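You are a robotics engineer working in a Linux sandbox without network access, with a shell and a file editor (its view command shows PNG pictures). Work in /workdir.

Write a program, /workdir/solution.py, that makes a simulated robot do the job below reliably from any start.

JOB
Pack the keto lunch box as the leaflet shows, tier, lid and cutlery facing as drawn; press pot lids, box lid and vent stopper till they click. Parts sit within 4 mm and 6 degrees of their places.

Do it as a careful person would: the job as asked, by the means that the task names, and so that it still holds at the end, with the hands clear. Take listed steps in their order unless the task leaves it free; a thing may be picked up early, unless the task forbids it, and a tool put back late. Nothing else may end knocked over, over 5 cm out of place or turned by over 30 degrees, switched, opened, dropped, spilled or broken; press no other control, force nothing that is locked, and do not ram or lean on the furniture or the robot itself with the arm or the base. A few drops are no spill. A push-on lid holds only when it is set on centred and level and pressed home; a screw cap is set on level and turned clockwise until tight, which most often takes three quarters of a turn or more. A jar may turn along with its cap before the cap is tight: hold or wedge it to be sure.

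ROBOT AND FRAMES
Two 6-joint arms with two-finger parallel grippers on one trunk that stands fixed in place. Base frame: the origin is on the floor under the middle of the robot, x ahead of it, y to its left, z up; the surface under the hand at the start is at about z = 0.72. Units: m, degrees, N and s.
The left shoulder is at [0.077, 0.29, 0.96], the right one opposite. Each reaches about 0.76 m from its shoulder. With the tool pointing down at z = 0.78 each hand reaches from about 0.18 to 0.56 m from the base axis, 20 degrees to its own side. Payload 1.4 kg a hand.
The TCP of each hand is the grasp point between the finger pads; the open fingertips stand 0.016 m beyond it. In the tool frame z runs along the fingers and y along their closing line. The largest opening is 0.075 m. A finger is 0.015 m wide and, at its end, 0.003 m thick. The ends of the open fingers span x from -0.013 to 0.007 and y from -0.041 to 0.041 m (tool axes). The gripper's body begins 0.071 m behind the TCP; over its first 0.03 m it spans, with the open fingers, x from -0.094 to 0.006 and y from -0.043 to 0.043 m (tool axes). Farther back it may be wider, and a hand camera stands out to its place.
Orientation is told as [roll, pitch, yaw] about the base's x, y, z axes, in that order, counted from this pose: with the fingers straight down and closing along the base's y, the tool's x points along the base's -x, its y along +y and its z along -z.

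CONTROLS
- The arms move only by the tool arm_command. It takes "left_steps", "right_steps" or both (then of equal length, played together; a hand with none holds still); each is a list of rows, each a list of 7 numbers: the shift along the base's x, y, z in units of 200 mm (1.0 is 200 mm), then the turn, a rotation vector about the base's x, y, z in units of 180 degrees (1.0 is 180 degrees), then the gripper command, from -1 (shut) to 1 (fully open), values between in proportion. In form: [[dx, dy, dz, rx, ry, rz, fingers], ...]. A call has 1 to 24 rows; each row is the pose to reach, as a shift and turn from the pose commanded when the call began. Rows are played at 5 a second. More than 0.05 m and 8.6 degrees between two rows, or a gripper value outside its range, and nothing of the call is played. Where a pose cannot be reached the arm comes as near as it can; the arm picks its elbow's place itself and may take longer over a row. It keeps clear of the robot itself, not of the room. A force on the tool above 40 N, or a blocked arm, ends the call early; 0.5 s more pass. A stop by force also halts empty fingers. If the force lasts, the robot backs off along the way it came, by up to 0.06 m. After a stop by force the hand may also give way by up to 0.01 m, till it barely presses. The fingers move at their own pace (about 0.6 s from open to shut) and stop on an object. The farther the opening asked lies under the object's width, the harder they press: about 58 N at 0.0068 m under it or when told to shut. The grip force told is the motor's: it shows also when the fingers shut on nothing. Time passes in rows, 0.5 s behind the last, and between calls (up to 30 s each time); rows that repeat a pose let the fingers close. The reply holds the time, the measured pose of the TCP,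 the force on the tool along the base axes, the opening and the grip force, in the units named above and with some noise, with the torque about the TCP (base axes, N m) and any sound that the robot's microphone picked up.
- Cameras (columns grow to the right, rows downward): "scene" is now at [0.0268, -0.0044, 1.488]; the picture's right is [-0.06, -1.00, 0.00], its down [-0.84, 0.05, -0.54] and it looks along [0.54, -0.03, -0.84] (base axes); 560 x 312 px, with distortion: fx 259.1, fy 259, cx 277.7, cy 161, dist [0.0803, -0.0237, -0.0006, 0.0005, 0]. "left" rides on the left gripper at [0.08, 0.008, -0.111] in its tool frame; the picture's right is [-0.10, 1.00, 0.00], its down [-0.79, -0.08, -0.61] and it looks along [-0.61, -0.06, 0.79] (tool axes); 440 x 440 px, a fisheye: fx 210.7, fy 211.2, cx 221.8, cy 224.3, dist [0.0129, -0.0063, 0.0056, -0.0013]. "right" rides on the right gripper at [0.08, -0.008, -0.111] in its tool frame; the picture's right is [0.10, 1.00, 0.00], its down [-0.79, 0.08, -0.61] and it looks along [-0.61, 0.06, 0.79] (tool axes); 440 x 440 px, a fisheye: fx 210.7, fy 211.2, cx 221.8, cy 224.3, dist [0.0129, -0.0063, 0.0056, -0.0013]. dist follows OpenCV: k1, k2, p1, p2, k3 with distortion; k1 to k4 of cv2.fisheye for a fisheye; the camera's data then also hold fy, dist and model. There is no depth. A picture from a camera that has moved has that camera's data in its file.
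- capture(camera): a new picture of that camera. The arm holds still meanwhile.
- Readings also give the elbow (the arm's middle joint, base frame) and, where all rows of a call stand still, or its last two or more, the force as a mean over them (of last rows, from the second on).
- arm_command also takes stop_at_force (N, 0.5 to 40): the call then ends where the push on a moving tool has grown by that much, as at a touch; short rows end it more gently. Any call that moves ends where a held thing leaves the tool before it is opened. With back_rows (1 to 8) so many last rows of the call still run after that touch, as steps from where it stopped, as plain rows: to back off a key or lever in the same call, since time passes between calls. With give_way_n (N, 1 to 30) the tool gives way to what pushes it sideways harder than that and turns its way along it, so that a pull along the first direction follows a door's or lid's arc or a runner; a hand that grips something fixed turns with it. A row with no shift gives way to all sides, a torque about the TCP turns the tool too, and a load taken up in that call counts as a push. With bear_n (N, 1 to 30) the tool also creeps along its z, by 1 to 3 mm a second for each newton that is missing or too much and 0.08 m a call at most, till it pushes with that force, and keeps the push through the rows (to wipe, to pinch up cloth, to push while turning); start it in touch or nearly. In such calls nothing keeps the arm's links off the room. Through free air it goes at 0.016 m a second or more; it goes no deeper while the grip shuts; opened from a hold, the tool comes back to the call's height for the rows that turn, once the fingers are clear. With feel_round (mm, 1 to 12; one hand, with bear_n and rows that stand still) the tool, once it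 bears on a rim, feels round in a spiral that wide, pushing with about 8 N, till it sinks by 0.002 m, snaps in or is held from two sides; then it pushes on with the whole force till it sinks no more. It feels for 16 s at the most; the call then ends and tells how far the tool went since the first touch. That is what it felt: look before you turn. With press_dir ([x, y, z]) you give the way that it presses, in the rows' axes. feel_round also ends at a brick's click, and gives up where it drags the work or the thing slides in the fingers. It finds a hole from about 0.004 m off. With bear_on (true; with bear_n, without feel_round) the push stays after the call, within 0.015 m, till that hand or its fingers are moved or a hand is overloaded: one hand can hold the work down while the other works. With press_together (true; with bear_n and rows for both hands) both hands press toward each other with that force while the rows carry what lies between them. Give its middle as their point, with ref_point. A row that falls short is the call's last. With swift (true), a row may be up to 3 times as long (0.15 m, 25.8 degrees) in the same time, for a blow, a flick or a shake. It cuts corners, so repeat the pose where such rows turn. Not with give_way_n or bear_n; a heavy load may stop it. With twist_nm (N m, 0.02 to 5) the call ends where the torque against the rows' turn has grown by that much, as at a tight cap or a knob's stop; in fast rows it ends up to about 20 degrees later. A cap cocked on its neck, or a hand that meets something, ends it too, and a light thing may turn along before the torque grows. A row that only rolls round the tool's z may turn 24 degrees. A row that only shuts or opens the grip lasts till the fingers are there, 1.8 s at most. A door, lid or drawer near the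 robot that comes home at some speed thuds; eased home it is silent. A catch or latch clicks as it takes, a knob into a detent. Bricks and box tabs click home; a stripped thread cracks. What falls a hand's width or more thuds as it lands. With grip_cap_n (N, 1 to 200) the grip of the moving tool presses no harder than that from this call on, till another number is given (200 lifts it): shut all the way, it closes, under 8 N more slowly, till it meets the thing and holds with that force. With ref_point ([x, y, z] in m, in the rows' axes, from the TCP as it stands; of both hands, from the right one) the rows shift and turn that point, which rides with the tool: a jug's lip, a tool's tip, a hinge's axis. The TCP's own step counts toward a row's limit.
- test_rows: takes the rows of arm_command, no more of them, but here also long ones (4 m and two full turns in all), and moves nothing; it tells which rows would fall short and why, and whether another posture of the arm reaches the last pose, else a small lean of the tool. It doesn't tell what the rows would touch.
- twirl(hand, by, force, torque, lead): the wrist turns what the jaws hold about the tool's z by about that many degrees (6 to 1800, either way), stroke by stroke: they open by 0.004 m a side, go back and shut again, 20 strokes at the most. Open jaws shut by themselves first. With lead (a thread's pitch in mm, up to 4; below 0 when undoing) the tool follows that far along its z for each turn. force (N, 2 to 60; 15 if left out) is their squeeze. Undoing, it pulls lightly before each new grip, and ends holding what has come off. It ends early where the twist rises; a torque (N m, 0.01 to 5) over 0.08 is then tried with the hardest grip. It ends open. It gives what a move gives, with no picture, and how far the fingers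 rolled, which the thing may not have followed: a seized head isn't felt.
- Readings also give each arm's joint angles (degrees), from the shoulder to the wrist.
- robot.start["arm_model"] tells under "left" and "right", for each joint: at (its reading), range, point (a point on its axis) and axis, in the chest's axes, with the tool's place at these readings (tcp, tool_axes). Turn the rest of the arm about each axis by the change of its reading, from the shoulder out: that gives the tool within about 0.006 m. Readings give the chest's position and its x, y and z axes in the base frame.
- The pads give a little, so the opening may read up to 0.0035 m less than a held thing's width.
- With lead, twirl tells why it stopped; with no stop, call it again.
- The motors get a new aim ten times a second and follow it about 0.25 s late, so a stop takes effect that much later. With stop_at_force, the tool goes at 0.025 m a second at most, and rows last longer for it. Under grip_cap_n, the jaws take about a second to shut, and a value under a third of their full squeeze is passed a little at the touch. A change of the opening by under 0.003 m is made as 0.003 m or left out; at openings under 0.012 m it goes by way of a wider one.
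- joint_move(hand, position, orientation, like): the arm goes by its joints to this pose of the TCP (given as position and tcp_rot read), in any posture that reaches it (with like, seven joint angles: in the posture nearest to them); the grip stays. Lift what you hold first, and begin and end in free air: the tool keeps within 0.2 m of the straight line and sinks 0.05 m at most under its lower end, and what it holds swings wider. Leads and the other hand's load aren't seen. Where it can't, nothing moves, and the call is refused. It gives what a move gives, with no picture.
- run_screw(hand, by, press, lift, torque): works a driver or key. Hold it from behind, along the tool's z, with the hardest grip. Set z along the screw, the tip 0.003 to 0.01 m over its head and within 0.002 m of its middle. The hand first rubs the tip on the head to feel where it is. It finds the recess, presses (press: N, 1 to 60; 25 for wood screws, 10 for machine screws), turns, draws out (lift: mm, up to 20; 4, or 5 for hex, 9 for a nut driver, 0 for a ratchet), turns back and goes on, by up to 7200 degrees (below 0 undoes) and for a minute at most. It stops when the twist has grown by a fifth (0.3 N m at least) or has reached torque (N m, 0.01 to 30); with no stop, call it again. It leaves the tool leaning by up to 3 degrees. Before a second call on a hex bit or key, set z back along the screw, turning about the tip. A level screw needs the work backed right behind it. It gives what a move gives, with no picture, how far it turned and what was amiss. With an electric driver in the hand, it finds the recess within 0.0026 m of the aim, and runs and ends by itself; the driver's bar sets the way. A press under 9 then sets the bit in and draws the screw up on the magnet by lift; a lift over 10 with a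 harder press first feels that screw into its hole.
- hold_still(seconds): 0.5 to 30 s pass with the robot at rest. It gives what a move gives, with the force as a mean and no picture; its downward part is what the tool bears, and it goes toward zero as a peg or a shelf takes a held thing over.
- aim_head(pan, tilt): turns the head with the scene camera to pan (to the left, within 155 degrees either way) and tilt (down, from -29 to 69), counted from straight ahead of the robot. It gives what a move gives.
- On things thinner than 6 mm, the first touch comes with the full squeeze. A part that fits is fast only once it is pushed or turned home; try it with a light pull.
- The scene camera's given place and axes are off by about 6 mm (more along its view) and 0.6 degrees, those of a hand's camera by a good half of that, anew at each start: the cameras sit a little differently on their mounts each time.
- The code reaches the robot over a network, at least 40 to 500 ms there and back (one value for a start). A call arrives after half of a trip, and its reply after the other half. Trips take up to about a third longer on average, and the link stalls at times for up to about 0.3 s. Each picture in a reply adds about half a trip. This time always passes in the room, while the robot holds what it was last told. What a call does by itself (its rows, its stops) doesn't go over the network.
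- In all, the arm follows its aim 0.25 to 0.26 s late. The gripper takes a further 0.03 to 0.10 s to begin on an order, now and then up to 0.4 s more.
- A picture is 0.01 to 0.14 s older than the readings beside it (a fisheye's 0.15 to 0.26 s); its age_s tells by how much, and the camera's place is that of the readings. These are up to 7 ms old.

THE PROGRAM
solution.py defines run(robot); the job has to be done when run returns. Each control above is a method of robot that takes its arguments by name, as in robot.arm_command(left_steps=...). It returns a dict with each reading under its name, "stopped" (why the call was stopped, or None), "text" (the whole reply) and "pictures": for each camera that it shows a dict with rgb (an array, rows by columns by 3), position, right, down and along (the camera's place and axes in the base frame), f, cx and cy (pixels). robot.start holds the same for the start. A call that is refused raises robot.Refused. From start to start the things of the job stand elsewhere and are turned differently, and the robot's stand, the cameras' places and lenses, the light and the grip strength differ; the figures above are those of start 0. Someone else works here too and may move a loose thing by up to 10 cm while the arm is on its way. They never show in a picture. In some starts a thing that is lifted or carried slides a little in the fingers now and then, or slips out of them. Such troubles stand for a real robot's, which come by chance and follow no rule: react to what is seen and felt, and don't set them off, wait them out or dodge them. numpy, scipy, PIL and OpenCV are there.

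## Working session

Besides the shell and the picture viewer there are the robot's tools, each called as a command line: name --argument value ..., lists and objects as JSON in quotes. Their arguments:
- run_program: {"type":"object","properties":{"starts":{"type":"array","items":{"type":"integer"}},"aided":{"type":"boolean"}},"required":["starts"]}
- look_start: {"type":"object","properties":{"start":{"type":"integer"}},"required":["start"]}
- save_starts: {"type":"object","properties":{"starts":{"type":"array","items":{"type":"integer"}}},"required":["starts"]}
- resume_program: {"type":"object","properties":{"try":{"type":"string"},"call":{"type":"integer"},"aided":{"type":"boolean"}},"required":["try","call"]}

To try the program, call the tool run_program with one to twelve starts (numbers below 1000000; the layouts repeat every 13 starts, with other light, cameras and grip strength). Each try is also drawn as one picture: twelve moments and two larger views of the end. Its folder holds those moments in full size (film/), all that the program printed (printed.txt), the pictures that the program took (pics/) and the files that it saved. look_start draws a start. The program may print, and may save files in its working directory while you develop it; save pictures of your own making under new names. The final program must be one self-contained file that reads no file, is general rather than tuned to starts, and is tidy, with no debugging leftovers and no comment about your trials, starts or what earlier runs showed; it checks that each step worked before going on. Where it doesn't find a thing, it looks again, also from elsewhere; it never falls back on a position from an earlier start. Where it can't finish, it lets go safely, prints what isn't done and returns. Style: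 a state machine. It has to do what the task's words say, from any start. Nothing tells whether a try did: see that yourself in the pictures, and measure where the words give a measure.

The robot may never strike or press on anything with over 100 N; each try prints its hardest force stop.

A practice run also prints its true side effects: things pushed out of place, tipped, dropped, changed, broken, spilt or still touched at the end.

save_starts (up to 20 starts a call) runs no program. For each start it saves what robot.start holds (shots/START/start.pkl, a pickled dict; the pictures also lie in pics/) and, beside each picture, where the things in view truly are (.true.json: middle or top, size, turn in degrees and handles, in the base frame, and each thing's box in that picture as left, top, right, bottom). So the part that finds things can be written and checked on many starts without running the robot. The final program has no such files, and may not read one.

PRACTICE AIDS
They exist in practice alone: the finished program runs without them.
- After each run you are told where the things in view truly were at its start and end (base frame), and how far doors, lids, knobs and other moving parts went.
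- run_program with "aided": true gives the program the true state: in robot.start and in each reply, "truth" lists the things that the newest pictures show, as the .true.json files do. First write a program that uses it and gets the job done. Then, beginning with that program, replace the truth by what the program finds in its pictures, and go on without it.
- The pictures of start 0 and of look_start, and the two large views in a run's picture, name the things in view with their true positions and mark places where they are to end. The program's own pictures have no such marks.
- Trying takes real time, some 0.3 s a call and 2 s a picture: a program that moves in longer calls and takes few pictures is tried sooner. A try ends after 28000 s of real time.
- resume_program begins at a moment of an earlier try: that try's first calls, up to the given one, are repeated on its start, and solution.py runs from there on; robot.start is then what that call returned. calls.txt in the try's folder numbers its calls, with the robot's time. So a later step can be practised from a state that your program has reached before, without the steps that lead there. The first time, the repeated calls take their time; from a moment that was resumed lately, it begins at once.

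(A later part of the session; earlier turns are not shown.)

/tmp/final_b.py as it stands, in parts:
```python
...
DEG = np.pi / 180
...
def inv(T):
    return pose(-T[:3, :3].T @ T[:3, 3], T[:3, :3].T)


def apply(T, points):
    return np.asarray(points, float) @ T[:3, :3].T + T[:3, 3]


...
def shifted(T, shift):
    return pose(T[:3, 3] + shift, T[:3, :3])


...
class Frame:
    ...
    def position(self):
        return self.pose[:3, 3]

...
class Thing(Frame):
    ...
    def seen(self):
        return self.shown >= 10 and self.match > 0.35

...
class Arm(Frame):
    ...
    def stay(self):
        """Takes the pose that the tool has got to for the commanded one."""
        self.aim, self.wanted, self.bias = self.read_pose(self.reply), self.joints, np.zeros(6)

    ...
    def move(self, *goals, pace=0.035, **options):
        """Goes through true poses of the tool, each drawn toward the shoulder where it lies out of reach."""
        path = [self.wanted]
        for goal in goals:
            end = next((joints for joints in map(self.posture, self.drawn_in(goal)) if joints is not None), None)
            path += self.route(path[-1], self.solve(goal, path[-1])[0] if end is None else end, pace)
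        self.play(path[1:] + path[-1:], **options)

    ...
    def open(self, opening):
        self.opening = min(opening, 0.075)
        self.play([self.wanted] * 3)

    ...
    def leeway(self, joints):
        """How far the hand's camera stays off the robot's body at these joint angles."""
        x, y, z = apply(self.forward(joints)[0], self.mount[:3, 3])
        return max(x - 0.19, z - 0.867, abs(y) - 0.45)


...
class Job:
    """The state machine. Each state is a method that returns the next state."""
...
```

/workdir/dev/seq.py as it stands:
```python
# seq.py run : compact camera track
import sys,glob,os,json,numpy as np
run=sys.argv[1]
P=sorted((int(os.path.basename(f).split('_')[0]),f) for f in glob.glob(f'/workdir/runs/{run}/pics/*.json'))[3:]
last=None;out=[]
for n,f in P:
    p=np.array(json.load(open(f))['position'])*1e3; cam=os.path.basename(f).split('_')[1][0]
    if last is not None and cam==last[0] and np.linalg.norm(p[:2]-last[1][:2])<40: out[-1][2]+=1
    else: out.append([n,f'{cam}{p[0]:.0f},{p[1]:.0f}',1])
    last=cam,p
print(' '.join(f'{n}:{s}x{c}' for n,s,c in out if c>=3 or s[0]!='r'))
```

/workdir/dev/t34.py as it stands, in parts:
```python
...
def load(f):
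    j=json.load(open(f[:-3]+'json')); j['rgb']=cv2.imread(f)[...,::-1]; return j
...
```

View /workdir/v/a.png

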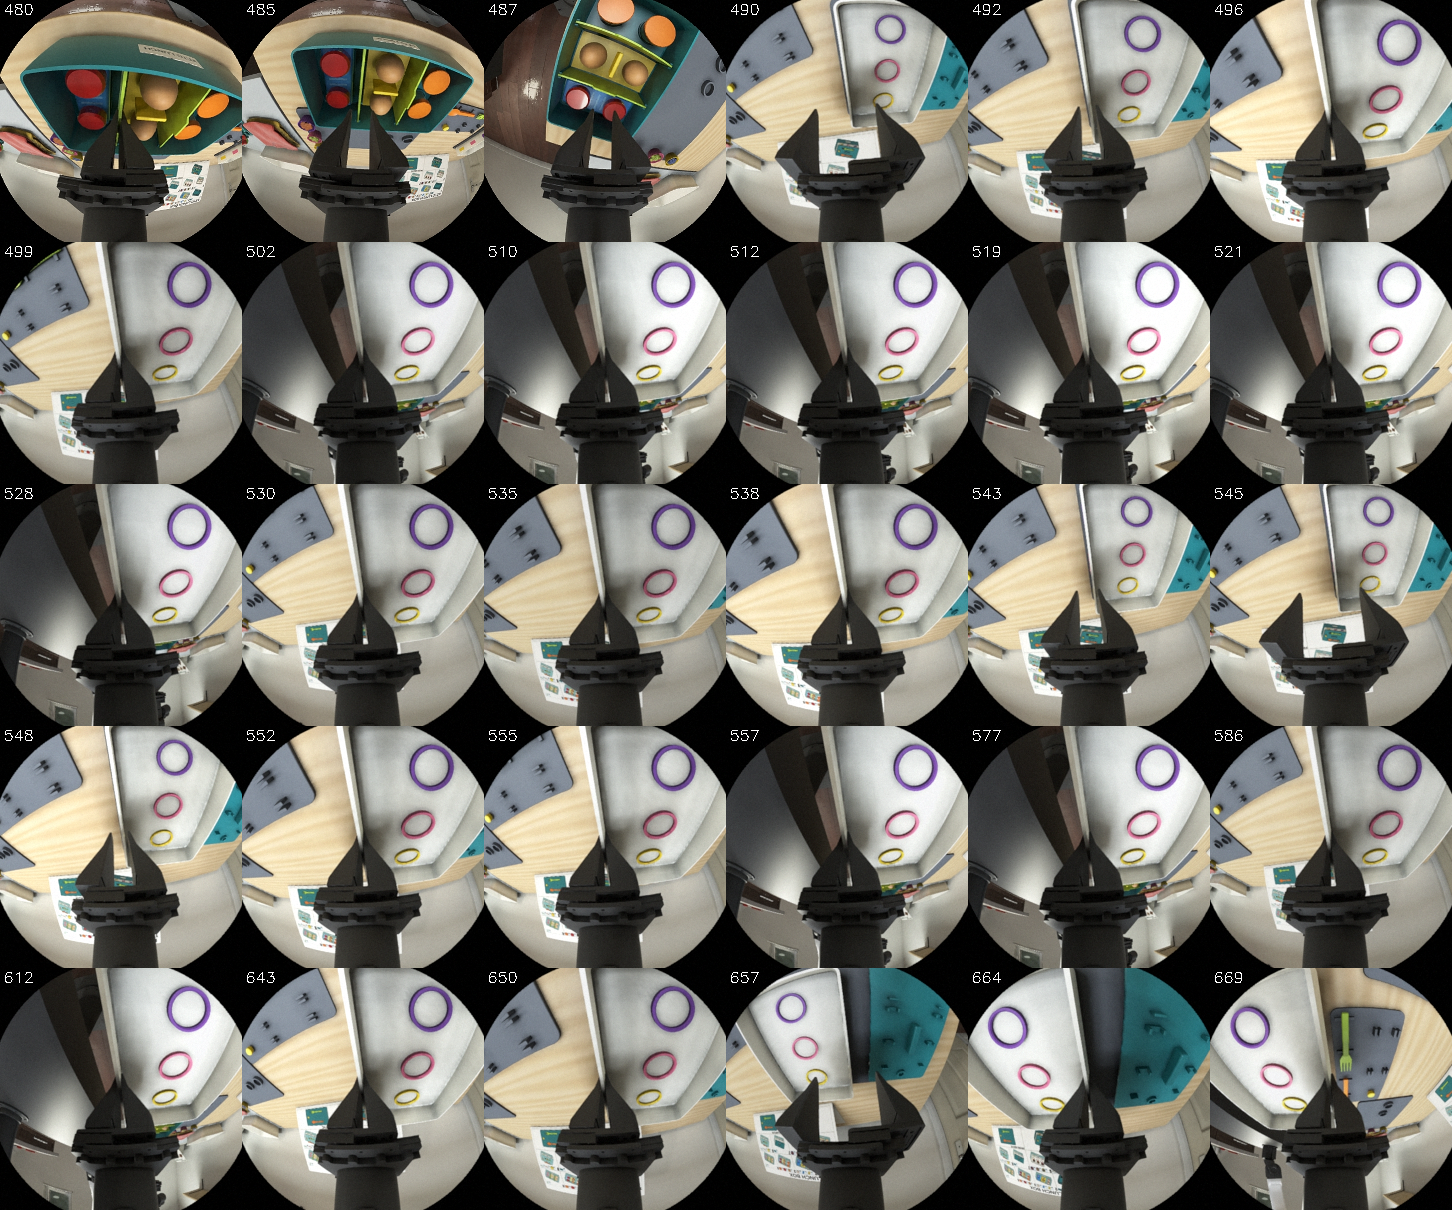

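```bash
cd /workdir && sed -n 470,500p runs/032_start92/calls.txt | cut -c1-200; cat dev/pc.py; python3 dev/pc.py 032_start92 495 535 | head -60; sed -n 790,1075p solution.py
```

```text
470 1341.8 s arm_command
471 1347.2 s arm_command
472 1348.1 s arm_command
473 1348.2 s capture
474 1353.0 s arm_command
475 1353.1 s capture
476 1358.7 s arm_command
477 1364.1 s arm_command
478 1369.5 s arm_command
479 1369.5 s capture
480 1375.2 s arm_command
481 1380.6 s arm_command
482 1380.6 s capture
483 1381.7 s arm_command
484 1383.1 s arm_command
485 1388.5 s arm_command
486 1389.6 s arm_command
487 1389.7 s capture
488 1393.9 s arm_command
489 1393.9 s capture
490 1399.6 s arm_command
491 1405.0 s arm_command
492 1405.0 s capture
493 1410.7 s arm_command
494 1416.0 s arm_command
495 1417.8 s arm_command
496 1417.8 s capture
497 1423.3 s arm_command
498 1424.7 s arm_command
499 1424.8 s capture
500 1429.9 s arm_command
# pc.py run lo hi : picture number -> call number, with the calls between
import sys,glob,os,json,numpy as np
run=sys.argv[1]; lo,hi=map(int,sys.argv[2:4])
C=[l.split() for l in open(f'/workdir/runs/{run}/calls.txt') if l[0].isdigit()]
P=sorted((int(os.path.basename(f).split('_')[0]),f) for f in glob.glob(f'/workdir/runs/{run}/pics/*.json'))[3:]
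k=0;t0=0
for c in C:
    t=float(c[1]); s=''
    if c[3]=='capture':
        n,f=P[k]; k+=1; d=json.load(open(f)); s=f'pic {n} {f[-10:-5]} {np.round(np.array(d["position"])*1e3).astype(int)}'
    if lo<=int(c[0])<=hi: print(c[0],c[1],'%.1f'%(t-t0),' '.join(c[3:]),s)
    t0=t
495 1417.8 1.8 arm_command 
496 1417.8 0.0 capture pic 552 _left [451 164 845]
497 1423.3 5.5 arm_command 
498 1424.7 1.4 arm_command 
499 1424.8 0.1 capture pic 555 _left [446 164 921]
500 1429.9 5.1 arm_command 
501 1429.9 0.0 capture pic 557 _left [212 148 924]
502 1435.6 5.7 arm_command 
503 1441.0 5.4 arm_command 
504 1443.4 2.4 arm_command 
505 1445.0 1.6 arm_command 
506 1446.2 1.2 arm_command 
507 1451.5 5.3 arm_command 
508 1452.5 1.0 arm_command 
509 1452.6 0.1 capture pic 566 _left [215 155 930]
510 1454.2 1.6 arm_command 
511 1454.2 0.0 capture pic 568 _left [214 144 928]
512 1459.8 5.6 arm_command 
513 1462.2 2.4 arm_command 
514 1463.8 1.6 arm_command 
515 1465.0 1.2 arm_command 
516 1470.4 5.4 arm_command 
517 1471.3 0.9 arm_command 
518 1471.4 0.1 capture pic 575 _left [215 153 932]
519 1473.0 1.6 arm_command 
520 1473.1 0.1 capture pic 577 _left [213 143 928]
521 1478.7 5.6 arm_command 
522 1481.0 2.3 arm_command 
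523 1482.6 1.6 arm_command 
524 1483.8 1.2 arm_command 
525 1489.1 5.3 arm_command 
526 1490.1 1.0 arm_command 
527 1490.2 0.1 capture pic 584 _left [217 146 932]
528 1495.0 4.8 arm_command 
529 1495.0 0.0 capture pic 586 _left [452 159 934]
530 1500.6 5.6 arm_command 
531 1506.0 5.4 arm_command 
532 1511.4 5.4 arm_command 
533 1511.4 0.0 capture pic 591 _left [452 163 867]
534 1517.0 5.6 arm_command 
535 1522.4 5.4 arm_command 
        self.opening, self.clicked = 0.075, False
        self.mount = inv(self.read_pose(start)) @ Picture(start["pictures"][side]).camera
        self.camera = Frame(belief, self, self.mount, spread(3.5, 3.5, 0.3, 0.3))
        self.fingers = [Thing(belief, "finger", finger_shape(sign)) for sign in (-1, 1)]
        self.note(start)
        self.stay()

    def forward(self, joints):
        """The tool's pose at these joint angles, and the joints' twists."""
        T, twists = np.eye(4), np.zeros((6, 6))
        for j, (axis, pivot) in enumerate(zip(self.axes, self.pivots)):
            twists[:3, j], twists[3:, j] = apply(T, pivot), T[:3, :3] @ axis
            R = rot(axis * (joints[j] - self.rest[j]))
            T = T @ pose(pivot - R @ pivot, R)
        twists[:3] = np.cross(twists[:3].T, twists[3:].T).T
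        return T @ self.rest_pose, twists

    def inverse(self, goal, joints, excess=3 * DEG):
        """The joint angles near the given ones that come nearest to a pose, and how far they fall short."""
        scale, limits = np.array([1, 1, 1, 0.4, 0.4, 0.4]), self.limits + [-excess, excess]
        for _ in range(25):
            T, twists = self.forward(joints)
            miss = scale * np.r_[goal[:3, 3] - T[:3, 3], rotvec(goal @ inv(T))]
            J = scale[:, None] * (adjoint(pose(-T[:3, 3])) @ twists)
            step = J.T @ np.linalg.solve(J @ J.T + (1e-6 + 0.02 * norm(miss)) * np.eye(6), miss)
            before, joints = joints, np.clip(joints + step / max(1, abs(step).max() / 0.5), *limits.T)
            if abs(joints - before).max() < 1e-4:
                break
        return joints, norm(miss)

    def posture(self, goal):
        """Joint angles for a true pose of the tool, or None where it is out of reach."""
        way = goal[:3, 3] - 0.19 * goal[:3, 2] - self.pivots[0]
        heading = np.arctan2(way[1], way[0])
        roll = wrap(heading / DEG - np.arctan2(-goal[0, 1], goal[1, 1]) / DEG) * DEG
        guess = self.sense * heading, 0.5, 1.4, 1.0, 1.57, self.sense * roll
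        joints, miss = self.solve(goal, np.clip(guess, *self.limits.T), 0)
        return joints if miss < 0.3 * MM else None

    def solve(self, goal, joints, excess=3 * DEG):
        offset = self.errors[self.OFFSET] + self.errors[self.WOBBLE]
        joints, miss = self.inverse(inv(self.stand()) @ goal, joints + offset, excess)
        return joints - offset - self.errors[self.SAG] * self.torques(joints), miss

    def torques(self, joints):
        T, twists = self.forward(joints)
        return twists.T @ np.r_[-12 * Z, np.cross(apply(T, [-0.03, 0, -0.13]), -12 * Z)]

    def stand(self):
        return pose(self.pivots[0]) @ twist(self.errors[self.STAND]) @ pose(-self.pivots[0])

    def correct(self, step):
        self.errors = self.errors + step
        self.factors = np.array([np.ones(6), np.tanh((self.ordered - self.joints) / 0.003),
                                 self.torques(self.joints), np.ones(6)])
        T, self.twists = self.forward(self.joints + (self.errors[6:].reshape(4, 6) * self.factors).sum(0))
        self.local = self.stand() @ T

    def jacobian(self):
        J = np.zeros((6, len(self.belief.cov)))
        J[:, self.index] = np.hstack([adjoint(pose(self.pivots[0]))] + [self.twists * f for f in self.factors])
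        return J

    def read_pose(self, reply):
        turn = Rotation.from_euler("xyz", reply[self.side + "_tcp_rot"], degrees=True).as_matrix()
        return pose(reply[self.side + "_position"], turn @ tool(0))

    def note(self, reply):
        """Takes in the readings of a reply."""
        self.reply = reply
        self.width, self.squeeze = reply[self.side + "_gripper_width"], reply[self.side + "_finger_force"]
        for finger, sign in zip(self.fingers, (-1, 1)):
            finger.put(self, pose(sign * self.width / 2 * Y), np.zeros(6))
        self.arrive(self.read_pose(reply), np.radians(reply[self.side + "_joint angles"])[self.real])

    def listen(self, reply):
        """Notes whether a part has clicked home and not come off again."""
        for sound in re.findall(r"\b(click|snap|pop)\b", reply.get("text", "")):
            self.clicked = sound != "pop"

    def arrive(self, read, near):
        before, (self.joints, _) = self.joints, self.inverse(read, near, 1)
        keep = np.exp(-np.sqrt(abs(self.joints - before).max() / (15 * DEG)))
        wobble = np.arange(self.index.start, self.index.stop)[self.WOBBLE]
        self.belief.cov[wobble] *= keep
        self.belief.cov[:, wobble] *= keep
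        self.belief.cov[wobble, wobble] += (1 - keep**2) * self.WOBBLES**2
        self.errors[self.WOBBLE] *= keep
        self.correct(0)

    def play(self, path, **options):
        """Commands the joint angles of a path, one row each."""
        for first in range(0, len(path), 24):
            aims = [self.forward(joints)[0] for joints in path[first:first + 24]]
            aims = [pose(T[:3, 3] + self.bias[:3], rot(self.bias[3:]) @ T[:3, :3]) for T in aims]
            rows = [[*(T[:3, 3] - self.aim[:3, 3]) / 0.2, *rotvec(T @ inv(self.aim)) / np.pi,
                     np.clip(self.opening / 0.0375 - 1, -1, 1)] for T in aims]
            reply = self.robot.arm_command(**{self.side + "_steps": np.array(rows).tolist()}, **options)
            short = re.search(r"out of reach.*?row (\d+)", reply["text"])
            last = min(int(short[1]), len(aims)) - 1 if short else len(aims) - 1
            self.aim, self.wanted = aims[last], path[first + last]
            self.ordered = self.inverse(self.aim, self.wanted, 1)[0]
            self.note(reply)
            self.listen(reply)
            if reply["stopped"] and not short:
                self.stay()
            if reply["stopped"] or short:
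                raise Stopped

    def stay(self):
        """Takes the pose that the tool has got to for the commanded one."""
        self.aim, self.wanted, self.bias = self.read_pose(self.reply), self.joints, np.zeros(6)

    def route(self, start, end, pace=0.035):
        """Joint angles that lead the tool from one posture to another, round the shoulder and without tipping it."""
        A, B = self.forward(start)[0], self.forward(end)[0]
        a, b = A[:3, 3] - self.pivots[0], B[:3, 3] - self.pivots[0]
        swing = wrap(np.arctan2(b[1], b[0]) - np.arctan2(a[1], a[0]), 2 * np.pi)
        turn, rough = B[:3, :3] @ A[:3, :3].T, self.sense * (end - start) @ [1, 0, 0, 0, 0, -1]
        yaw = rough + wrap(np.arctan2(turn[1, 0] - turn[0, 1], turn[0, 0] + turn[1, 1]) - rough, 2 * np.pi)
        tip = rotvec(rot(-yaw * Z) @ turn)
        length = max(norm(b - a) / pace, (abs(yaw) + norm(tip)) / (3.2 * pace))
        count, path = int(1.25 * length) + 1, [start]
        for t in np.arange(1, count) / count:
            t -= np.sin(2 * np.pi * t) / 30
            position = self.pivots[0] + rot(t * swing * Z) @ (a + t * (rot(-swing * Z) @ b - a))
            T = pose(position, rot(t * yaw * Z) @ rot(t * tip) @ A[:3, :3])
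            options = (self.inverse(nearer, path[-1]) for nearer in self.drawn_in(T))
            reached = next((joints for joints, miss in options if miss < 1 * MM), None)
            path.append(self.inverse(T, path[-1])[0] if reached is None else reached)
        return self.bridged(path + [end])

    def drawn_in(self, T):
        """A pose, and then that pose ever nearer to the shoulder: the tool would sink on its way to one that lies
        out of reach."""
        inward = unit((self.pivots[0] - T[:3, 3]) * [1, 1, 0])
        return (shifted(T, far * inward) for far in np.arange(0, 0.1, 0.008))

    def bridged(self, path):
        """The path behind its first posture, with rows put in where a step is too long for one."""
        rows = []
        for start, end in zip(path, path[1:]):
            step = untwist(inv(self.forward(start)[0]) @ self.forward(end)[0])
            count = int(max(norm(step[:3]) / 0.04, norm(step[3:]) / 0.125, norm(end - start) / 0.17)) + 1
            rows += [start + (end - start) * (i + 1) / count for i in range(count)]
        return rows

    def move(self, *goals, pace=0.035, **options):
        """Goes through true poses of the tool, each drawn toward the shoulder where it lies out of reach."""
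        path = [self.wanted]
        for goal in goals:
            end = next((joints for joints in map(self.posture, self.drawn_in(goal)) if joints is not None), None)
            path += self.route(path[-1], self.solve(goal, path[-1])[0] if end is None else end, pace)
        self.play(path[1:] + path[-1:], **options)

    def glide(self, goal, rows=3, shake=1.0, strain=0.0):
        """Goes a short way under a tremor."""
        start, end = self.wanted, self.solve(goal, self.wanted)[0]
        A, B = self.forward(start)[0], self.forward(end)[0]
        way = untwist(inv(A) @ B)
        rows = max(rows, int(norm(way[:3]) / 0.008), int(norm(way[3:]) / 0.03))
        if rows > 16:
            self.play(self.route(start, self.inverse(A @ twist(way * (1 - 8 / rows)), start)[0], 0.02))
            return self.glide(goal, 8, shake, strain)
        path = [self.inverse(A @ twist(way * (i + 1) / rows), start)[0] for i in range(rows - 1)]
        self.shiver(path + [end + strain], shake)

    def shiver(self, path, shake):
        """Plays a path under a tremor, which frees the joints from their friction and then dies away."""
        tremor = shake * self.FRICTION
        tremor[1] *= np.interp(norm(self.position[:2] - self.pivots[0, :2]), [0.25, 0.6], [1, 1.45])
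        amounts = np.r_[np.interp(np.arange(23), [max(0, len(path) - 8), 22], [1, 0.25]), 0]
        path = list(path) + [path[-1]] * (24 - len(path))
        self.play([joints + (-1) ** i * amounts[i] * tremor for i, joints in enumerate(path)])

    def strain(self, joints, force, point):
        """By how much the soft joints give when the tool pushes with that force at that point."""
        return self.forward(joints)[1].T @ np.r_[force, np.cross(point, force)] / self.STIFFNESS

    def press(self, goal, force, point):
        """Pushes straight down at a point, with the tool held up in that pose by what it touches."""
        joints = self.solve(goal, self.joints)[0]
        end = joints + self.strain(joints, -force * Z, point)
        self.shiver(np.linspace(self.wanted, end, 9)[1:], 0.5)

    def land(self, goal, force, point, within):
        """Sets the load down with a light push, and again with a better aim where it comes to rest aside."""
        for again in True, True, False:
            self.glide(goal, 12, 0.8, self.strain(self.joints, -force * Z, point))
            miss = self.miss(goal)[:2]
            if norm(miss) < within or not again:
                return
            self.bias[:2] += 0.5 * miss.clip(-3 * MM, 3 * MM)
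            self.glide(shifted(goal, 7 * MM * Z), 6, 0.8)

    def rub(self, goal, force, point, radius):
        """Bears lightly on a point and circles round a pose, so that what the tool holds slips into its seat."""
        joints = self.solve(goal, self.joints)[0]
        strain, path = self.strain(joints, -force * Z, point), []
        for i, size in enumerate(np.interp(np.arange(22), [0, 10, 17, 21], [0.3, 1, 1, 0])):
            aside = radius * size * rot(i * 0.75 * Z)[:, 0]
            path.append(self.solve(shifted(goal, aside), joints)[0] + strain)
        self.shiver(path, 0.8)

    def ease(self, goal, within, tries=3):
        """Glides to a pose in free air until the tool rests about that near it."""
        for slack in 1 + np.arange(tries) / 6:
            self.glide(goal)
            miss = self.miss(goal)
            off = norm(miss * [1, 1, 0.4, 0.08, 0.08, 0.08])
            self.bias = np.clip(self.bias + miss * (0.85 if off > 7 * MM else 0.5), -self.BIAS, self.BIAS)
            if off < within * slack:
                return

    def miss(self, goal):
        return np.r_[goal[:3, 3] - self.position, rotvec(goal @ inv(self.pose))]

    def relax(self):
        """Takes the push off whatever the tool touches."""
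        self.bias = np.zeros(6)
        self.play(self.bridged([self.wanted, self.joints]))

    def open(self, opening):
        self.opening = min(opening, 0.075)
        self.play([self.wanted] * 3)

    def shut(self, force, width):
        """Shuts the fingers till they hold a thing of that width with that force."""
        self.opening = max(0, width - 9 * MM) if force > 50 else 0
        for _ in range(5):
            before = self.width
            self.play([self.wanted] * 6, grip_cap_n=force)
            if self.squeeze > 0.7 * min(force, 50) and (force > 20 or abs(self.width - before) < 0.5 * MM):
                return

    def leeway(self, joints):
        """How far the hand's camera stays off the robot's body at these joint angles."""
        x, y, z = apply(self.forward(joints)[0], self.mount[:3, 3])
        return max(x - 0.19, z - 0.867, abs(y) - 0.45)


# ---------------------------------------------------------------- the leaflet

def grip(height, width, force=200, spots=((0, 0, 0),)):
    """Where the fingertips take a part: their height over its foot, and spots as (x, y, heading of the tool)."""
    return SimpleNamespace(height=height * MM, width=width * MM, release=max(width + 6, 15) * MM, force=force,
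                           spots=spots)


def step(name, base, at, entry, click=False, tip=0, play=4):
    """A part's place on its base. It is aligned `entry` above it, and set down tipped by `tip` where the hand
    needs the room. Farther than `play` to one side it isn't home."""
    return SimpleNamespace(name=name, base=base, place=pose(np.array(at) * MM), entry=entry * MM, click=click, tip=tip,
                           allowed=np.array([play, 4, 4]) * MM, thing=None, done=False, tries=0, placings=0)


def error(step):
    """How far a step's part is off its place, as a share of the millimetres and the 6 degrees allowed."""
    shape, off = step.thing.shape, inv(step.place) @ step.thing.local
    turn = wrap(yaw_of(off), shape.period) if shape.period else 0
    shift = np.maximum(apply(off, shape.middle) - shape.middle, [-1, -1, 0])
    return max(norm(shift / step.allowed), np.hypot(tilt_of(off), turn) / 6)


LONG_WALLS = [(0, y, heading) for y in (-76.5, 76.5) for heading in (0, 180)]
SHORT_WALLS = [(x, 0, heading) for x in (-121.3, 121.3) for heading in (90, 270)]
HANDLE = [(-12, 0, 0), (-12, 0, 180)]
SOFT = 5  # the grip on food, in newtons
PUSHES = 10, 18, 25, 32
GRIPS = {
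    "box": grip(34, 3, spots=LONG_WALLS + SHORT_WALLS), "tier": grip(22, 3, spots=LONG_WALLS),
    "lid": grip(17, 12, spots=[(0, 0, 0), (0, 0, 180)]), "cradle": grip(30, 5),
    "ice pack": grip(13, 50, spots=[(0, y, 90) for y in (0, -14, -30, 30, -48, 48)]),
    "divider": grip(42, 3, spots=[(x, 0, 0) for x in (0, 25, -25, 45, -45)]),
    "pot": grip(28, 44, 12), "egg": grip(25, 43, SOFT), "cheese": grip(12, 44, SOFT), "pot lid": grip(8, 49, 32),
    "almond cup": grip(20, 51, SOFT), "olive cup": grip(20, 51, SOFT), "blueberry cup": grip(20, 51, SOFT),
    "stopper": grip(17, 21), "spoon": grip(3.5, 10, 20, HANDLE), "fork": grip(3.5, 10, 20, HANDLE)}
UNSTEADY = "egg", "divider"  # these stand only in a holder
SLIDING = "cradle", "cheese"  # nothing holds these in their places
TIPPING = "pot", "pot lid", "divider", "tier", "lid", "stopper", "spoon", "fork"  # a tilt of these shows in a picture
LYING = {"box": 0, "egg": 10, "spoon": 15, "fork": 15}  # millimetres over the table where not on the bare tray


def leaflet():
    """The steps in their order. A base is given by the number of its step; x runs to the right, y to the back."""
    steps = [step("box", None, (0, 0, 0), 15),
```

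```bash
cd /workdir; for d in runs/02[3-9]_start* runs/032_start*; do r=$(basename $d); s=${r##*start}; echo -n "$r L$((s%13)) "; timeout 60 python3 dev/seq.py $r | tr ' ' '\n' | grep ':l' | grep -v 'x1$' | tr '\n' ' '; echo; done 2>/dev/null | cut -c1-220
```

```text
023_start26 L0 499:l459,304x4 510:l358,137x4 638:l445,415x4 649:l277,143x4 
023_start27 L1 525:l473,318x4 535:l365,149x4 731:l474,433x4 742:l289,153x4 
023_start28 L2 535:l464,288x4 548:l356,127x4 672:l444,403x4 684:l272,127x4 
023_start29 L3 558:l451,281x4 569:l355,125x4 763:l443,393x4 774:l274,134x4 
023_start30 L4 
023_start31 L5 703:l470,284x4 715:l355,150x4 851:l442,395x4 861:l279,150x4 
023_start32 L6 497:l444,305x4 507:l364,146x4 644:l437,416x4 655:l287,158x4 
023_start33 L7 536:l470,300x4 546:l358,149x4 730:l454,412x4 740:l280,152x4 
023_start34 L8 573:l444,287x4 583:l352,129x4 775:l438,396x4 785:l276,135x4 
023_start35 L9 542:l458,289x4 553:l365,143x5 689:l454,401x4 700:l288,142x4 
023_start36 L10 815:l442,288x4 826:l352,130x4 988:l430,404x4 998:l270,126x4 
023_start37 L11 493:l464,300x4 503:l360,145x6 642:l450,414x12 687:l286,128x6 
024_start38 L12 490:l455,296x4 501:l359,143x4 630:l443,408x4 641:l284,149x4 
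024_start39 L0 500:l458,303x4 514:l359,142x4 648:l446,414x4 659:l277,146x4 
024_start40 L1 546:l469,319x4 556:l367,138x4 698:l478,431x4 709:l287,151x4 
024_start41 L2 481:l465,287x4 492:l355,126x4 621:l447,404x5 632:l271,128x4 
024_start42 L3 481:l450,279x4 492:l353,128x4 614:l444,392x4 625:l275,135x4 
024_start43 L4 503:l455,302x4 513:l354,136x4 655:l448,415x4 667:l276,140x4 
024_start44 L5 577:l467,285x4 589:l353,146x4 868:l446,394x4 878:l278,150x4 
024_start45 L6 
024_start46 L7 522:l469,301x4 533:l358,142x4 676:l457,412x4 686:l280,148x4 
024_start47 L8 485:l448,288x4 495:l355,141x4 627:l435,397x4 637:l279,141x4 
024_start48 L9 583:l456,289x4 596:l368,132x4 721:l446,400x4 731:l291,137x5 
024_start49 L10 516:l437,288x4 527:l350,115x4 663:l428,402x4 675:l271,118x4 
025_start45 L6 
026_start50 L11 915:l463,301x4 926:l320,209x4 
026_start51 L12 770:l457,295x4 781:l359,136x4 918:l450,408x5 927:l446,349x5 938:l281,135x5 
026_start52 L0 518:l460,305x4 528:l358,133x4 661:l444,416x4 671:l280,140x4 
026_start53 L1 614:l474,318x4 624:l370,144x4 765:l470,432x3 788:l447,419x4 798:l292,143x4 
026_start54 L2 543:l465,285x4 553:l353,123x5 750:l446,401x5 761:l270,123x4 
026_start55 L3 
026_start56 L4 571:l455,304x4 583:l354,137x4 725:l451,416x5 736:l280,139x4 
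026_start57 L5 743:l470,285x4 753:l359,151x4 900:l446,394x4 910:l283,149x4 
026_start58 L6 499:l446,307x4 509:l362,134x4 639:l438,415x5 650:l288,150x4 
026_start59 L7 628:l474,303x4 641:l358,155x4 774:l460,412x4 784:l281,157x5 
026_start60 L8 584:l444,285x4 594:l355,131x4 739:l439,393x4 751:l280,136x4 
026_start61 L9 602:l458,289x4 613:l366,143x4 760:l447,401x4 771:l292,140x4 
027_start62 L10 503:l438,289x4 513:l349,121x4 
027_start63 L11 494:l461,299x4 508:l362,147x4 651:l450,410x4 661:l287,144x5 
027_start64 L12 498:l459,292x4 509:l359,143x4 641:l444,405x4 651:l283,147x5 
027_start65 L0 515:l460,302x4 525:l358,136x4 676:l445,414x4 687:l280,143x4 
027_start66 L1 480:l470,318x4 490:l368,144x4 621:l476,434x4 631:l288,157x4 
027_start67 L2 507:l465,288x4 520:l350,118x4 656:l443,399x4 666:l270,121x4 
027_start68 L3 483:l457,279x4 495:l354,127x4 635:l443,393x4 646:l274,136x4 
027_start69 L4 551:l455,304x4 561:l358,134x4 706:l448,415x4 717:l283,140x4 
027_start70 L5 509:l472,283x4 520:l351,157x4 655:l445,392x4 666:l276,154x4 
027_start71 L6 484:l440,305x4 494:l367,132x4 630:l439,416x4 641:l289,147x4 
027_start72 L7 504:l470,302x4 515:l362,146x4 653:l457,412x4 664:l279,146x4 
027_start73 L8 498:l444,286x4 508:l350,134x4 641:l432,393x4 651:l276,140x4 
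028_start37 L11 203:l465,300x3 
028_start40 L1 
028_start45 L6 210:l438,305x3 
028_start47 L8 
028_start53 L1 
028_start62 L10 
028_start63 L11 
028_start64 L12 234:l458,294x3 
028_start65 L0 
028_start67 L2 182:l467,287x3 
028_start69 L4 205:l455,302x3 
028_start73 L8 
029_start74 L9 506:l464,287x4 516:l364,140x4 672:l447,399x4 683:l293,142x4 
029_start75 L10 508:l439,290x4 520:l351,126x4 669:l428,403x5 681:l272,124x4 
029_start76 L11 515:l461,301x4 527:l363,141x4 656:l451,411x5 667:l285,140x4 
029_start77 L12 502:l456,296x5 514:l362,139x4 653:l442,407x4 664:l283,148x4 
029_start78 L0 488:l462,305x4 498:l358,135x4 647:l446,415x4 657:l282,140x4 
029_start79 L1 510:l470,320x4 520:l362,147x4 650:l474,433x4 661:l288,159x4 
029_start80 L2 498:l466,287x4 509:l355,124x5 651:l448,404x5 663:l272,124x4 
029_start81 L3 487:l457,279x4 498:l351,135x4 634:l441,391x4 644:l271,144x4 
029_start82 L4 560:l457,302x4 571:l356,139x4 710:l447,415x4 720:l280,144x4 
029_start83 L5 632:l468,285x4 644:l356,158x4 785:l442,394x4 795:l277,158x4 
029_start84 L6 529:l446,303x4 539:l362,132x4 680:l439,416x4 690:l289,146x4 
029_start85 L7 491:l468,300x4 503:l359,150x4 641:l458,412x4 652:l278,156x4 
032_start86 L8 512:l444,286x4 524:l353,138x4 659:l433,396x4 672:l281,144x4 
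032_start87 L9 514:l456,289x4 524:l366,135x4 659:l447,400x4 669:l292,137x4 
032_start88 L10 533:l443,292x4 548:l352,130x4 677:l429,402x4 687:l272,124x4 
032_start89 L11 492:l465,301x4 503:l361,149x4 667:l449,412x4 678:l286,144x4 
032_start90 L12 497:l455,295x4 508:l362,139x5 649:l444,406x4 660:l286,143x4 
032_start91 L0 487:l461,304x4 497:l357,139x4 639:l445,416x3 661:l432,413x4 672:l281,140x4 
032_start92 L1 490:l447,170x4 502:l214,147x6 530:l449,162x8 557:l212,148x6 586:l452,159x8 612:l213,146x7 643:l452,155x4 657:l479,304x4 669:l368,146x6 806:l471,425x4 817:l290,154x4 
032_start93 L2 523:l464,288x4 533:l352,123x4 678:l447,401x4 690:l268,124x4 
032_start94 L3 491:l458,280x4 501:l351,126x4 630:l442,393x4 642:l271,136x4 
032_start95 L4 495:l454,303x4 506:l353,140x4 641:l447,415x4 651:l278,147x4 
032_start96 L5 496:l469,286x4 507:l359,150x4 656:l444,394x4 666:l280,147x4 
032_start97 L6 494:l438,308x4 504:l366,134x4 642:l438,417x4 653:l290,150x4 
```

```bash
cd /workdir && cat runs/032_start92/pics/557_left.json; echo; cat runs/032_start92/pics/507_left.json 2>/dev/null; sed -n 1340,1380p solution.py; cat dev/ex_base.py | head -80; grep -rn -i "robot itself\|own body\|trunk" runs/*/printed.txt | cut -c1-400 | head -10
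```

```text
{"position": [0.212, 0.1479, 0.9238], "right": [0.9911, -0.1322, 0.0106], "down": [-0.0834, -0.5591, 0.8249], "along": [-0.1031, -0.8184, -0.5653], "f": 210.7, "cx": 221.8, "cy": 224.3, "fy": 211.2, "dist": [0.0129, -0.0063, 0.0056, -0.0013], "model": "fisheye", "age_s": 0.223}
        self.relaying = False

    # ---- poses

    @property
    def goal(self):
        return self.base.pose @ self.place if self.base else self.place

    @property
    def root(self):
        """The box, on which the base rides."""
        return self.steps[0].thing

    @property
    def entry(self):
        return 0.02 if self.relaying else self.step.entry

    @property
    def clicks(self):
        """Whether the thing is to be pressed home where it is going."""
        return self.step.click and not self.relaying

    @property
    def snug(self):
        """Whether the thing is going into a seat or a holder, and not onto a bare top."""
        return self.base is not None or self.thing.name in UNSTEADY

    @property
    def taking(self):
        """The tool's pose for the grasp."""
        return self.thing.levelled(apply(self.grasp, PINCH)) @ self.grasp @ self.slant

    @property
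    def upward(self):
        """The steepest way along the finger pads, in the pose for the grasp."""
        across = self.taking[:3, 1]
        return unit(Z - across[2] * across)

    @property
    def near(self):
        """Whether the thing is about in its place already."""
src/80_job.py:140:        leeway = min(arm.leeway(joints), arm.leeway(joints + arm.strain(joints, -push * Z, own[:3, 3])))
src/80_job.py:141:        if leeway < 0.012:
src/80_job.py:143:        spare = min(np.minimum(joints - arm.limits[:, 0], arm.limits[:, 1] - joints).min() / DEG, leeway / 0.002 - 2)
src/60_arm.py:281:    def leeway(self, joints):cat: dev/ex_base.py: No such file or directory
```

```bash
cd /workdir && cp -r src /tmp/src_032 && sed -n 1325,1341p solution.py && cp /tmp/final_b.py solution.py && cat >> solution.py <<'EOF'


def run(robot):
    job = Job(robot)
    arm = job.bench.arms["left"]
    real = robot.arm_command
    def logged(**k):
        r = real(**k)
        if r["stopped"] or "reach" in r["text"]:
            print("STOP", r["stopped"], "|", r["text"][:700])
        return r
    class R:
        arm_command = staticmethod(logged)
    arm.robot = R
    C = np.eye(4)
    C[:3, :3] = np.array([[0.9911, -0.1322, 0.0106], [-0.0834, -0.5591, 0.8249], [-0.1031, -0.8184, -0.5653]]).T
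    C[:3, 3] = [0.212, 0.1479, 0.9238]
    T = C @ inv(arm.mount)
    print(np.round(T, 3))
    for dx in (0, 0.01, 0.02, 0.03, 0.04):
        try:
            arm.move(shifted(T, dx * X + 0.02 * Z))
            for dz in np.arange(0, 0.11, 0.01):
                arm.move(shifted(T, dx * X - dz * Z))
                print(dx, round(dz, 3), np.round(arm.position, 3), np.round(apply(arm.pose, arm.mount[:3, 3]), 3), np.round(arm.joints / DEG), round(arm.leeway(arm.joints), 3), arm.reply["left_elbow"])
                if arm.position[2] < 0.765:
                    break
        except Stopped:
            print("stopped", dx, dz, np.round(arm.position, 3), np.round(apply(arm.pose, arm.mount[:3, 3]), 3), np.round(arm.joints / DEG))
            arm.stay()
EOF
```

```text
class Job:
    """The state machine. Each state is a method that returns the next state."""
    STATION = np.array([0.335, -0.38])  # where the right arm packs the box with ease
    RELAY = np.array([0.31, 0.04])  # where both arms reach
    PARKS = dict(left=pose([0.25, 0.47, 0.98], tool(0)), right=pose([0.25, -0.5, 0.98], tool(0)))
    VIEWS = [("left", pose([0.5, 0.38, 0.93], tool(10, 12))), ("left", pose([0.48, 0.15, 0.92], tool(-35, 12))),
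             ("right", pose([0.51, -0.47, 0.92], tool(-20, 15))), ("right", pose([0.5, -0.28, 0.9], tool(25, 12))),
             ("right", pose([0.47, -0.08, 0.92], tool(20, 15)))]

    def __init__(self, robot):
        self.steps = leaflet()
        self.bench = Bench(robot, [step.name for step in self.steps])
        self.arm = self.bench.arms["right"]
        self.attempts = self.stops = self.stops_with_load = 0
        self.step = self.thing = self.base = self.place = self.grasp = self.spare = self.slant = self.origin = None
        self.relaying = False
```

run_program --starts '[92]' --aided true

```text
start 92: the program crashed; ended at 5 s after 1 calls; force stops 0; side effects: none; picture: runs/033_start92/film.png
truly, at the start (base frame, m): upper tier middle [0.566, 0.215, 0.752], turned -9.0 degrees; dip pot middle [0.56, -0.394, 0.748], turned -90.0 degrees; hard boiled egg middle [0.56, -0.242, 0.758], turned -90.0 degrees; hard boiled egg middle [0.56, -0.318, 0.758], turned -90.0 degrees; dip pot middle [0.56, -0.47, 0.748], turned -90.0 degrees; waxed cheese round middle [0.637, -0.242, 0.737], turned -90.0 degrees; waxed cheese round middle [0.637, -0.318, 0.737], turned -90.0 degrees; almond cup middle [0.475, -0.56, 0.742], turned -90.0 degrees; lunch fork middle [0.388, 0.028, 0.739], turned -90.0 degrees; lunch spoon middle [0.388, -0.128, 0.739], turned -90.0 degrees; divider middle [0.446, 0.002, 0.758], turned -90.0 degrees; divider middle [0.486, 0.002, 0.758], turned -90.0 degrees; ice pack middle [0.475, -0.442, 0.737], turned 0.0 degrees; egg cradle middle [0.474, -0.28, 0.752], turned 0.0 degrees; olive cup middle [0.555, -0.56, 0.742], turned -90.0 degrees; blueberry cup middle [0.635, -0.56, 0.742], turned -90.0 degrees
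truly, at the end (base frame, m): upper tier middle [0.566, 0.215, 0.752], turned -9.0 degrees; dip pot middle [0.56, -0.394, 0.748], turned -90.0 degrees; hard boiled egg middle [0.56, -0.242, 0.758], turned -90.0 degrees; hard boiled egg middle [0.56, -0.318, 0.758], turned -90.0 degrees; dip pot middle [0.56, -0.47, 0.748], turned -90.0 degrees; waxed cheese round middle [0.637, -0.242, 0.737], turned -90.0 degrees; waxed cheese round middle [0.637, -0.318, 0.737], turned -90.0 degrees; almond cup middle [0.475, -0.56, 0.742], turned -90.0 degrees; lunch fork middle [0.388, 0.028, 0.739], turned -90.0 degrees; lunch spoon middle [0.388, -0.128, 0.739], turned -90.0 degrees; divider middle [0.446, 0.002, 0.758], turned -90.0 degrees; divider middle [0.486, 0.002, 0.758], turned -90.0 degrees; ice pack middle [0.475, -0.442, 0.737], turned 0.0 degrees; egg cradle middle [0.474, -0.28, 0.752], turned 0.0 degrees; olive cup middle [0.555, -0.56, 0.742], turned -90.0 degrees; blueberry cup middle [0.635, -0.56, 0.742], turned -90.0 degrees
[[ 0.031  0.999 -0.03   0.198]
 [ 0.952 -0.039 -0.304  0.037]
 [-0.305 -0.019 -0.952  0.843]
 [ 0.     0.     0.     1.   ]]
STOP None | t: 4.9
left_position: [0.2083, 0.0412, 0.8683]
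left_tcp_rot: [-1.1, -16.0, -85.4]
left_force: [2.1, -3.0, 0.8]
left_ft_torque: [0.07, 0.01, 0.07]
left_gripper_width: 0.075
left_finger_force: 0.0
left_joint angles: [59.3, 6.9, 0.0, 122.7, 36.4, 82.0, -25.2]
left_elbow: [0.0861, 0.2562, 1.2219]
left hand out of reach, approached as far as the arm can: row 21 (row 21: the arm would meet the robot's body; short by 0.004 m and 3.0 degrees)
right_position: [0.3046, -0.5507, 0.953]
right_tcp_rot: [-0.9, -0.1, -0.3]
right_force: [0.7, 0.6, 0.5]
right_ft_torque: [0.0, -0.01, 0.0]
right_gripper_width: 0.075
right_finger_force: 0.1
right_joint angles: [-40.7, 24.0, 0.0, 81.5, 73.8, 90.7, -40.5]
right_e
Traceback (most recent call last):
  File "solution.py", line 1827, in run
    arm.move(shifted(T, dx * X + 0.02 * Z))
    ~~~~~~~~^^^^^^^^^^^^^^^^^^^^^^^^^^^^^^^
  File "solution.py", line 943, in move
    self.play(path[1:] + path[-1:], **options)
    ~~~~~~~~~^^^^^^^^^^^^^^^^^^^^^^^^^^^^^^^^^
  File "solution.py", line 897, in play
    raise Stopped
<run_path>.Stopped

During handling of the above exception, another exception occurred:

Traceback (most recent call last):
  File "solution.py", line 1834, in run
    print("stopped", dx, dz, np.round(arm.position, 3), np.round(apply(arm.pose, arm.mount[:3, 3]), 3), np.round(arm.joints / DEG))
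                         ^^
UnboundLocalError: cannot access local variable 'dz' where it is not associated with a value
```

```bash
cd /workdir && cp /tmp/final_b.py solution.py && cat > /tmp/wr.py <<'EOF'
import glob,json,os,numpy as np
def mount(side):
    s=1 if side=='left' else -1
    M=np.eye(4); M[:3,3]=[.08,.008*s,-.111]
    R=np.array([[-.10*s,1,0],[-.79,-.08*s,-.61],[-.61,-.06*s,.79]]).T
    u,_,v=np.linalg.svd(R); M[:3,:3]=u@v; return M
rows=[]
for d in sorted(glob.glob('/workdir/runs/032_start*')+glob.glob('/workdir/runs/029_start*')+glob.glob('/workdir/runs/027_start*')):
    for f in glob.glob(d+'/pics/*.json'):
        n,side=os.path.basename(f)[:-5].split('_')
        if side=='scene': continue
        j=json.load(open(f)); C=np.eye(4); C[:3,:3]=np.array([j['right'],j['down'],j['along']]).T; C[:3,3]=j['position']
        T=C@np.linalg.inv(mount(side)); w=T[:3,3]-.19*T[:3,2]; b=T[:3,3]-.09*T[:3,2]
        rows.append((np.hypot(*w[:2]),os.path.basename(d),n,side,np.round(T[:3,3],3),np.round(w,3),np.round(b,3)))
rows.sort(key=lambda r:r[0]); seen={}
for r in rows:
    k=(r[1],r[3],int(r[2])//30)
    if k in seen: continue
    seen[k]=1; print('%.3f'%r[0],*r[1:])
    if len(seen)>45: break
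EOF
timeout 200 python3 /tmp/wr.py
```

```text
0.222 032_start92 635 left [0.199 0.032 0.777] [0.203 0.089 0.958] [0.201 0.059 0.863]
0.222 032_start92 577 left [0.198 0.034 0.846] [0.203 0.091 1.028] [0.2   0.061 0.932]
0.223 032_start92 512 left [0.197 0.04  0.845] [0.202 0.094 1.027] [0.199 0.066 0.931]
0.223 032_start92 568 left [0.199 0.035 0.847] [0.203 0.093 1.028] [0.201 0.062 0.932]
0.225 032_start92 622 left [0.2   0.033 0.85 ] [0.205 0.091 1.031] [0.203 0.061 0.936]
0.225 032_start92 502 left [0.2   0.04  0.843] [0.205 0.092 1.026] [0.203 0.065 0.93 ]
0.236 027_start70 404 right [0.288 0.039 0.83 ] [ 0.233 -0.037  0.996] [0.262 0.003 0.909]
0.240 032_start89 379 right [0.301 0.057 0.745] [ 0.238 -0.026  0.904] [0.271 0.017 0.82 ]
0.242 029_start84 425 right [0.301 0.036 0.835] [ 0.239 -0.037  0.999] [0.272 0.001 0.912]
0.242 029_start83 474 right [0.299 0.045 0.828] [ 0.24  -0.031  0.992] [0.271 0.009 0.906]
0.244 029_start80 400 right [0.3   0.027 0.826] [ 0.238 -0.05   0.988] [ 0.271 -0.009  0.903]
0.244 027_start64 394 right [0.309 0.034 0.736] [ 0.24  -0.044  0.895] [ 0.276 -0.003  0.811]
0.244 029_start85 379 right [0.302 0.05  0.762] [ 0.242 -0.03   0.923] [0.274 0.012 0.838]
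0.244 027_start70 339 right [0.291 0.045 0.739] [ 0.243 -0.025  0.909] [0.268 0.012 0.82 ]
0.245 027_start63 376 right [0.307 0.053 0.765] [ 0.243 -0.028  0.925] [0.277 0.014 0.841]
0.246 029_start84 417 right [0.311 0.043 0.766] [ 0.243 -0.035  0.925] [0.279 0.006 0.841]
0.246 032_start93 409 right [0.308 0.038 0.734] [ 0.242 -0.043  0.893] [ 0.277 -0.001  0.809]
0.246 029_start78 382 right [0.313 0.035 0.737] [ 0.242 -0.043  0.895] [ 0.28  -0.002  0.812]
0.248 029_start74 395 right [0.303 0.065 0.75 ] [ 0.248 -0.006  0.917] [0.277 0.031 0.829]
0.248 029_start80 388 right [0.309 0.034 0.831] [ 0.244 -0.046  0.991] [ 0.278 -0.004  0.907]
0.248 027_start67 383 right [0.3   0.028 0.827] [ 0.245 -0.042  0.994] [ 0.274 -0.005  0.906]
0.248 032_start89 323 right [0.3   0.047 0.835] [ 0.247 -0.023  1.003] [0.275 0.014 0.915]
0.249 029_start80 342 right [0.301 0.028 0.826] [ 0.245 -0.042  0.993] [ 0.275 -0.005  0.905]
0.249 027_start72 392 right [0.309 0.041 0.764] [ 0.246 -0.04   0.924] [0.279 0.003 0.84 ]
0.249 029_start84 365 right [0.304 0.037 0.834] [ 0.247 -0.026  1.004] [0.277 0.007 0.915]
0.249 027_start63 322 right [0.301 0.044 0.835] [ 0.248 -0.024  1.004] [0.276 0.012 0.915]
0.249 029_start83 415 right [0.298 0.045 0.827] [ 0.248 -0.023  0.998] [0.274 0.013 0.908]
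0.249 029_start85 318 right [0.3   0.05  0.742] [ 0.248 -0.022  0.91 ] [0.276 0.016 0.821]
0.249 029_start84 357 right [0.308 0.045 0.764] [ 0.248 -0.024  0.931] [0.28  0.012 0.843]
0.249 029_start75 398 right [0.29  0.041 0.835] [ 0.245 -0.048  0.997] [ 0.268 -0.001  0.912]
0.250 029_start74 388 right [0.303 0.059 0.843] [ 0.249 -0.011  1.011] [0.278 0.026 0.922]
0.250 032_start88 421 right [0.307 0.047 0.833] [ 0.248 -0.033  0.995] [0.279 0.009 0.91 ]
0.250 027_start67 321 right [0.305 0.035 0.735] [ 0.247 -0.039  0.9  ] [ 0.278 -0.     0.813]
0.251 027_start64 388 right [0.315 0.033 0.832] [ 0.247 -0.043  0.992] [ 0.283 -0.003  0.908]
0.251 027_start64 331 right [0.311 0.036 0.755] [ 0.249 -0.034  0.92 ] [0.281 0.003 0.834]
0.251 029_start76 392 right [0.309 0.044 0.835] [ 0.249 -0.035  0.998] [0.281 0.007 0.912]
0.252 029_start76 387 right [0.313 0.048 0.744] [ 0.249 -0.033  0.904] [0.283 0.01  0.82 ]
0.252 032_start90 325 right [0.311 0.032 0.757] [ 0.249 -0.04   0.921] [ 0.282 -0.002  0.835]
0.252 032_start96 389 right [0.307 0.041 0.742] [ 0.249 -0.038  0.905] [0.279 0.004 0.819]
0.252 029_start81 383 right [0.311 0.048 0.829] [ 0.251 -0.025  0.994] [0.283 0.013 0.907]
0.252 032_start90 395 right [0.306 0.022 0.826] [ 0.248 -0.046  0.993] [ 0.279 -0.01   0.905]
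0.252 029_start79 400 right [0.302 0.033 0.829] [ 0.247 -0.054  0.989] [ 0.276 -0.008  0.905]
0.252 032_start93 351 right [0.306 0.033 0.827] [ 0.25  -0.035  0.995] [0.28  0.001 0.906]
0.253 032_start96 394 right [0.304 0.034 0.83 ] [ 0.249 -0.041  0.996] [ 0.278 -0.001  0.909]
0.253 032_start90 389 right [0.31  0.029 0.735] [ 0.249 -0.041  0.901] [ 0.281 -0.004  0.814]
0.253 027_start64 327 right [0.309 0.034 0.833] [ 0.25  -0.034  1.   ] [0.281 0.002 0.912]
```

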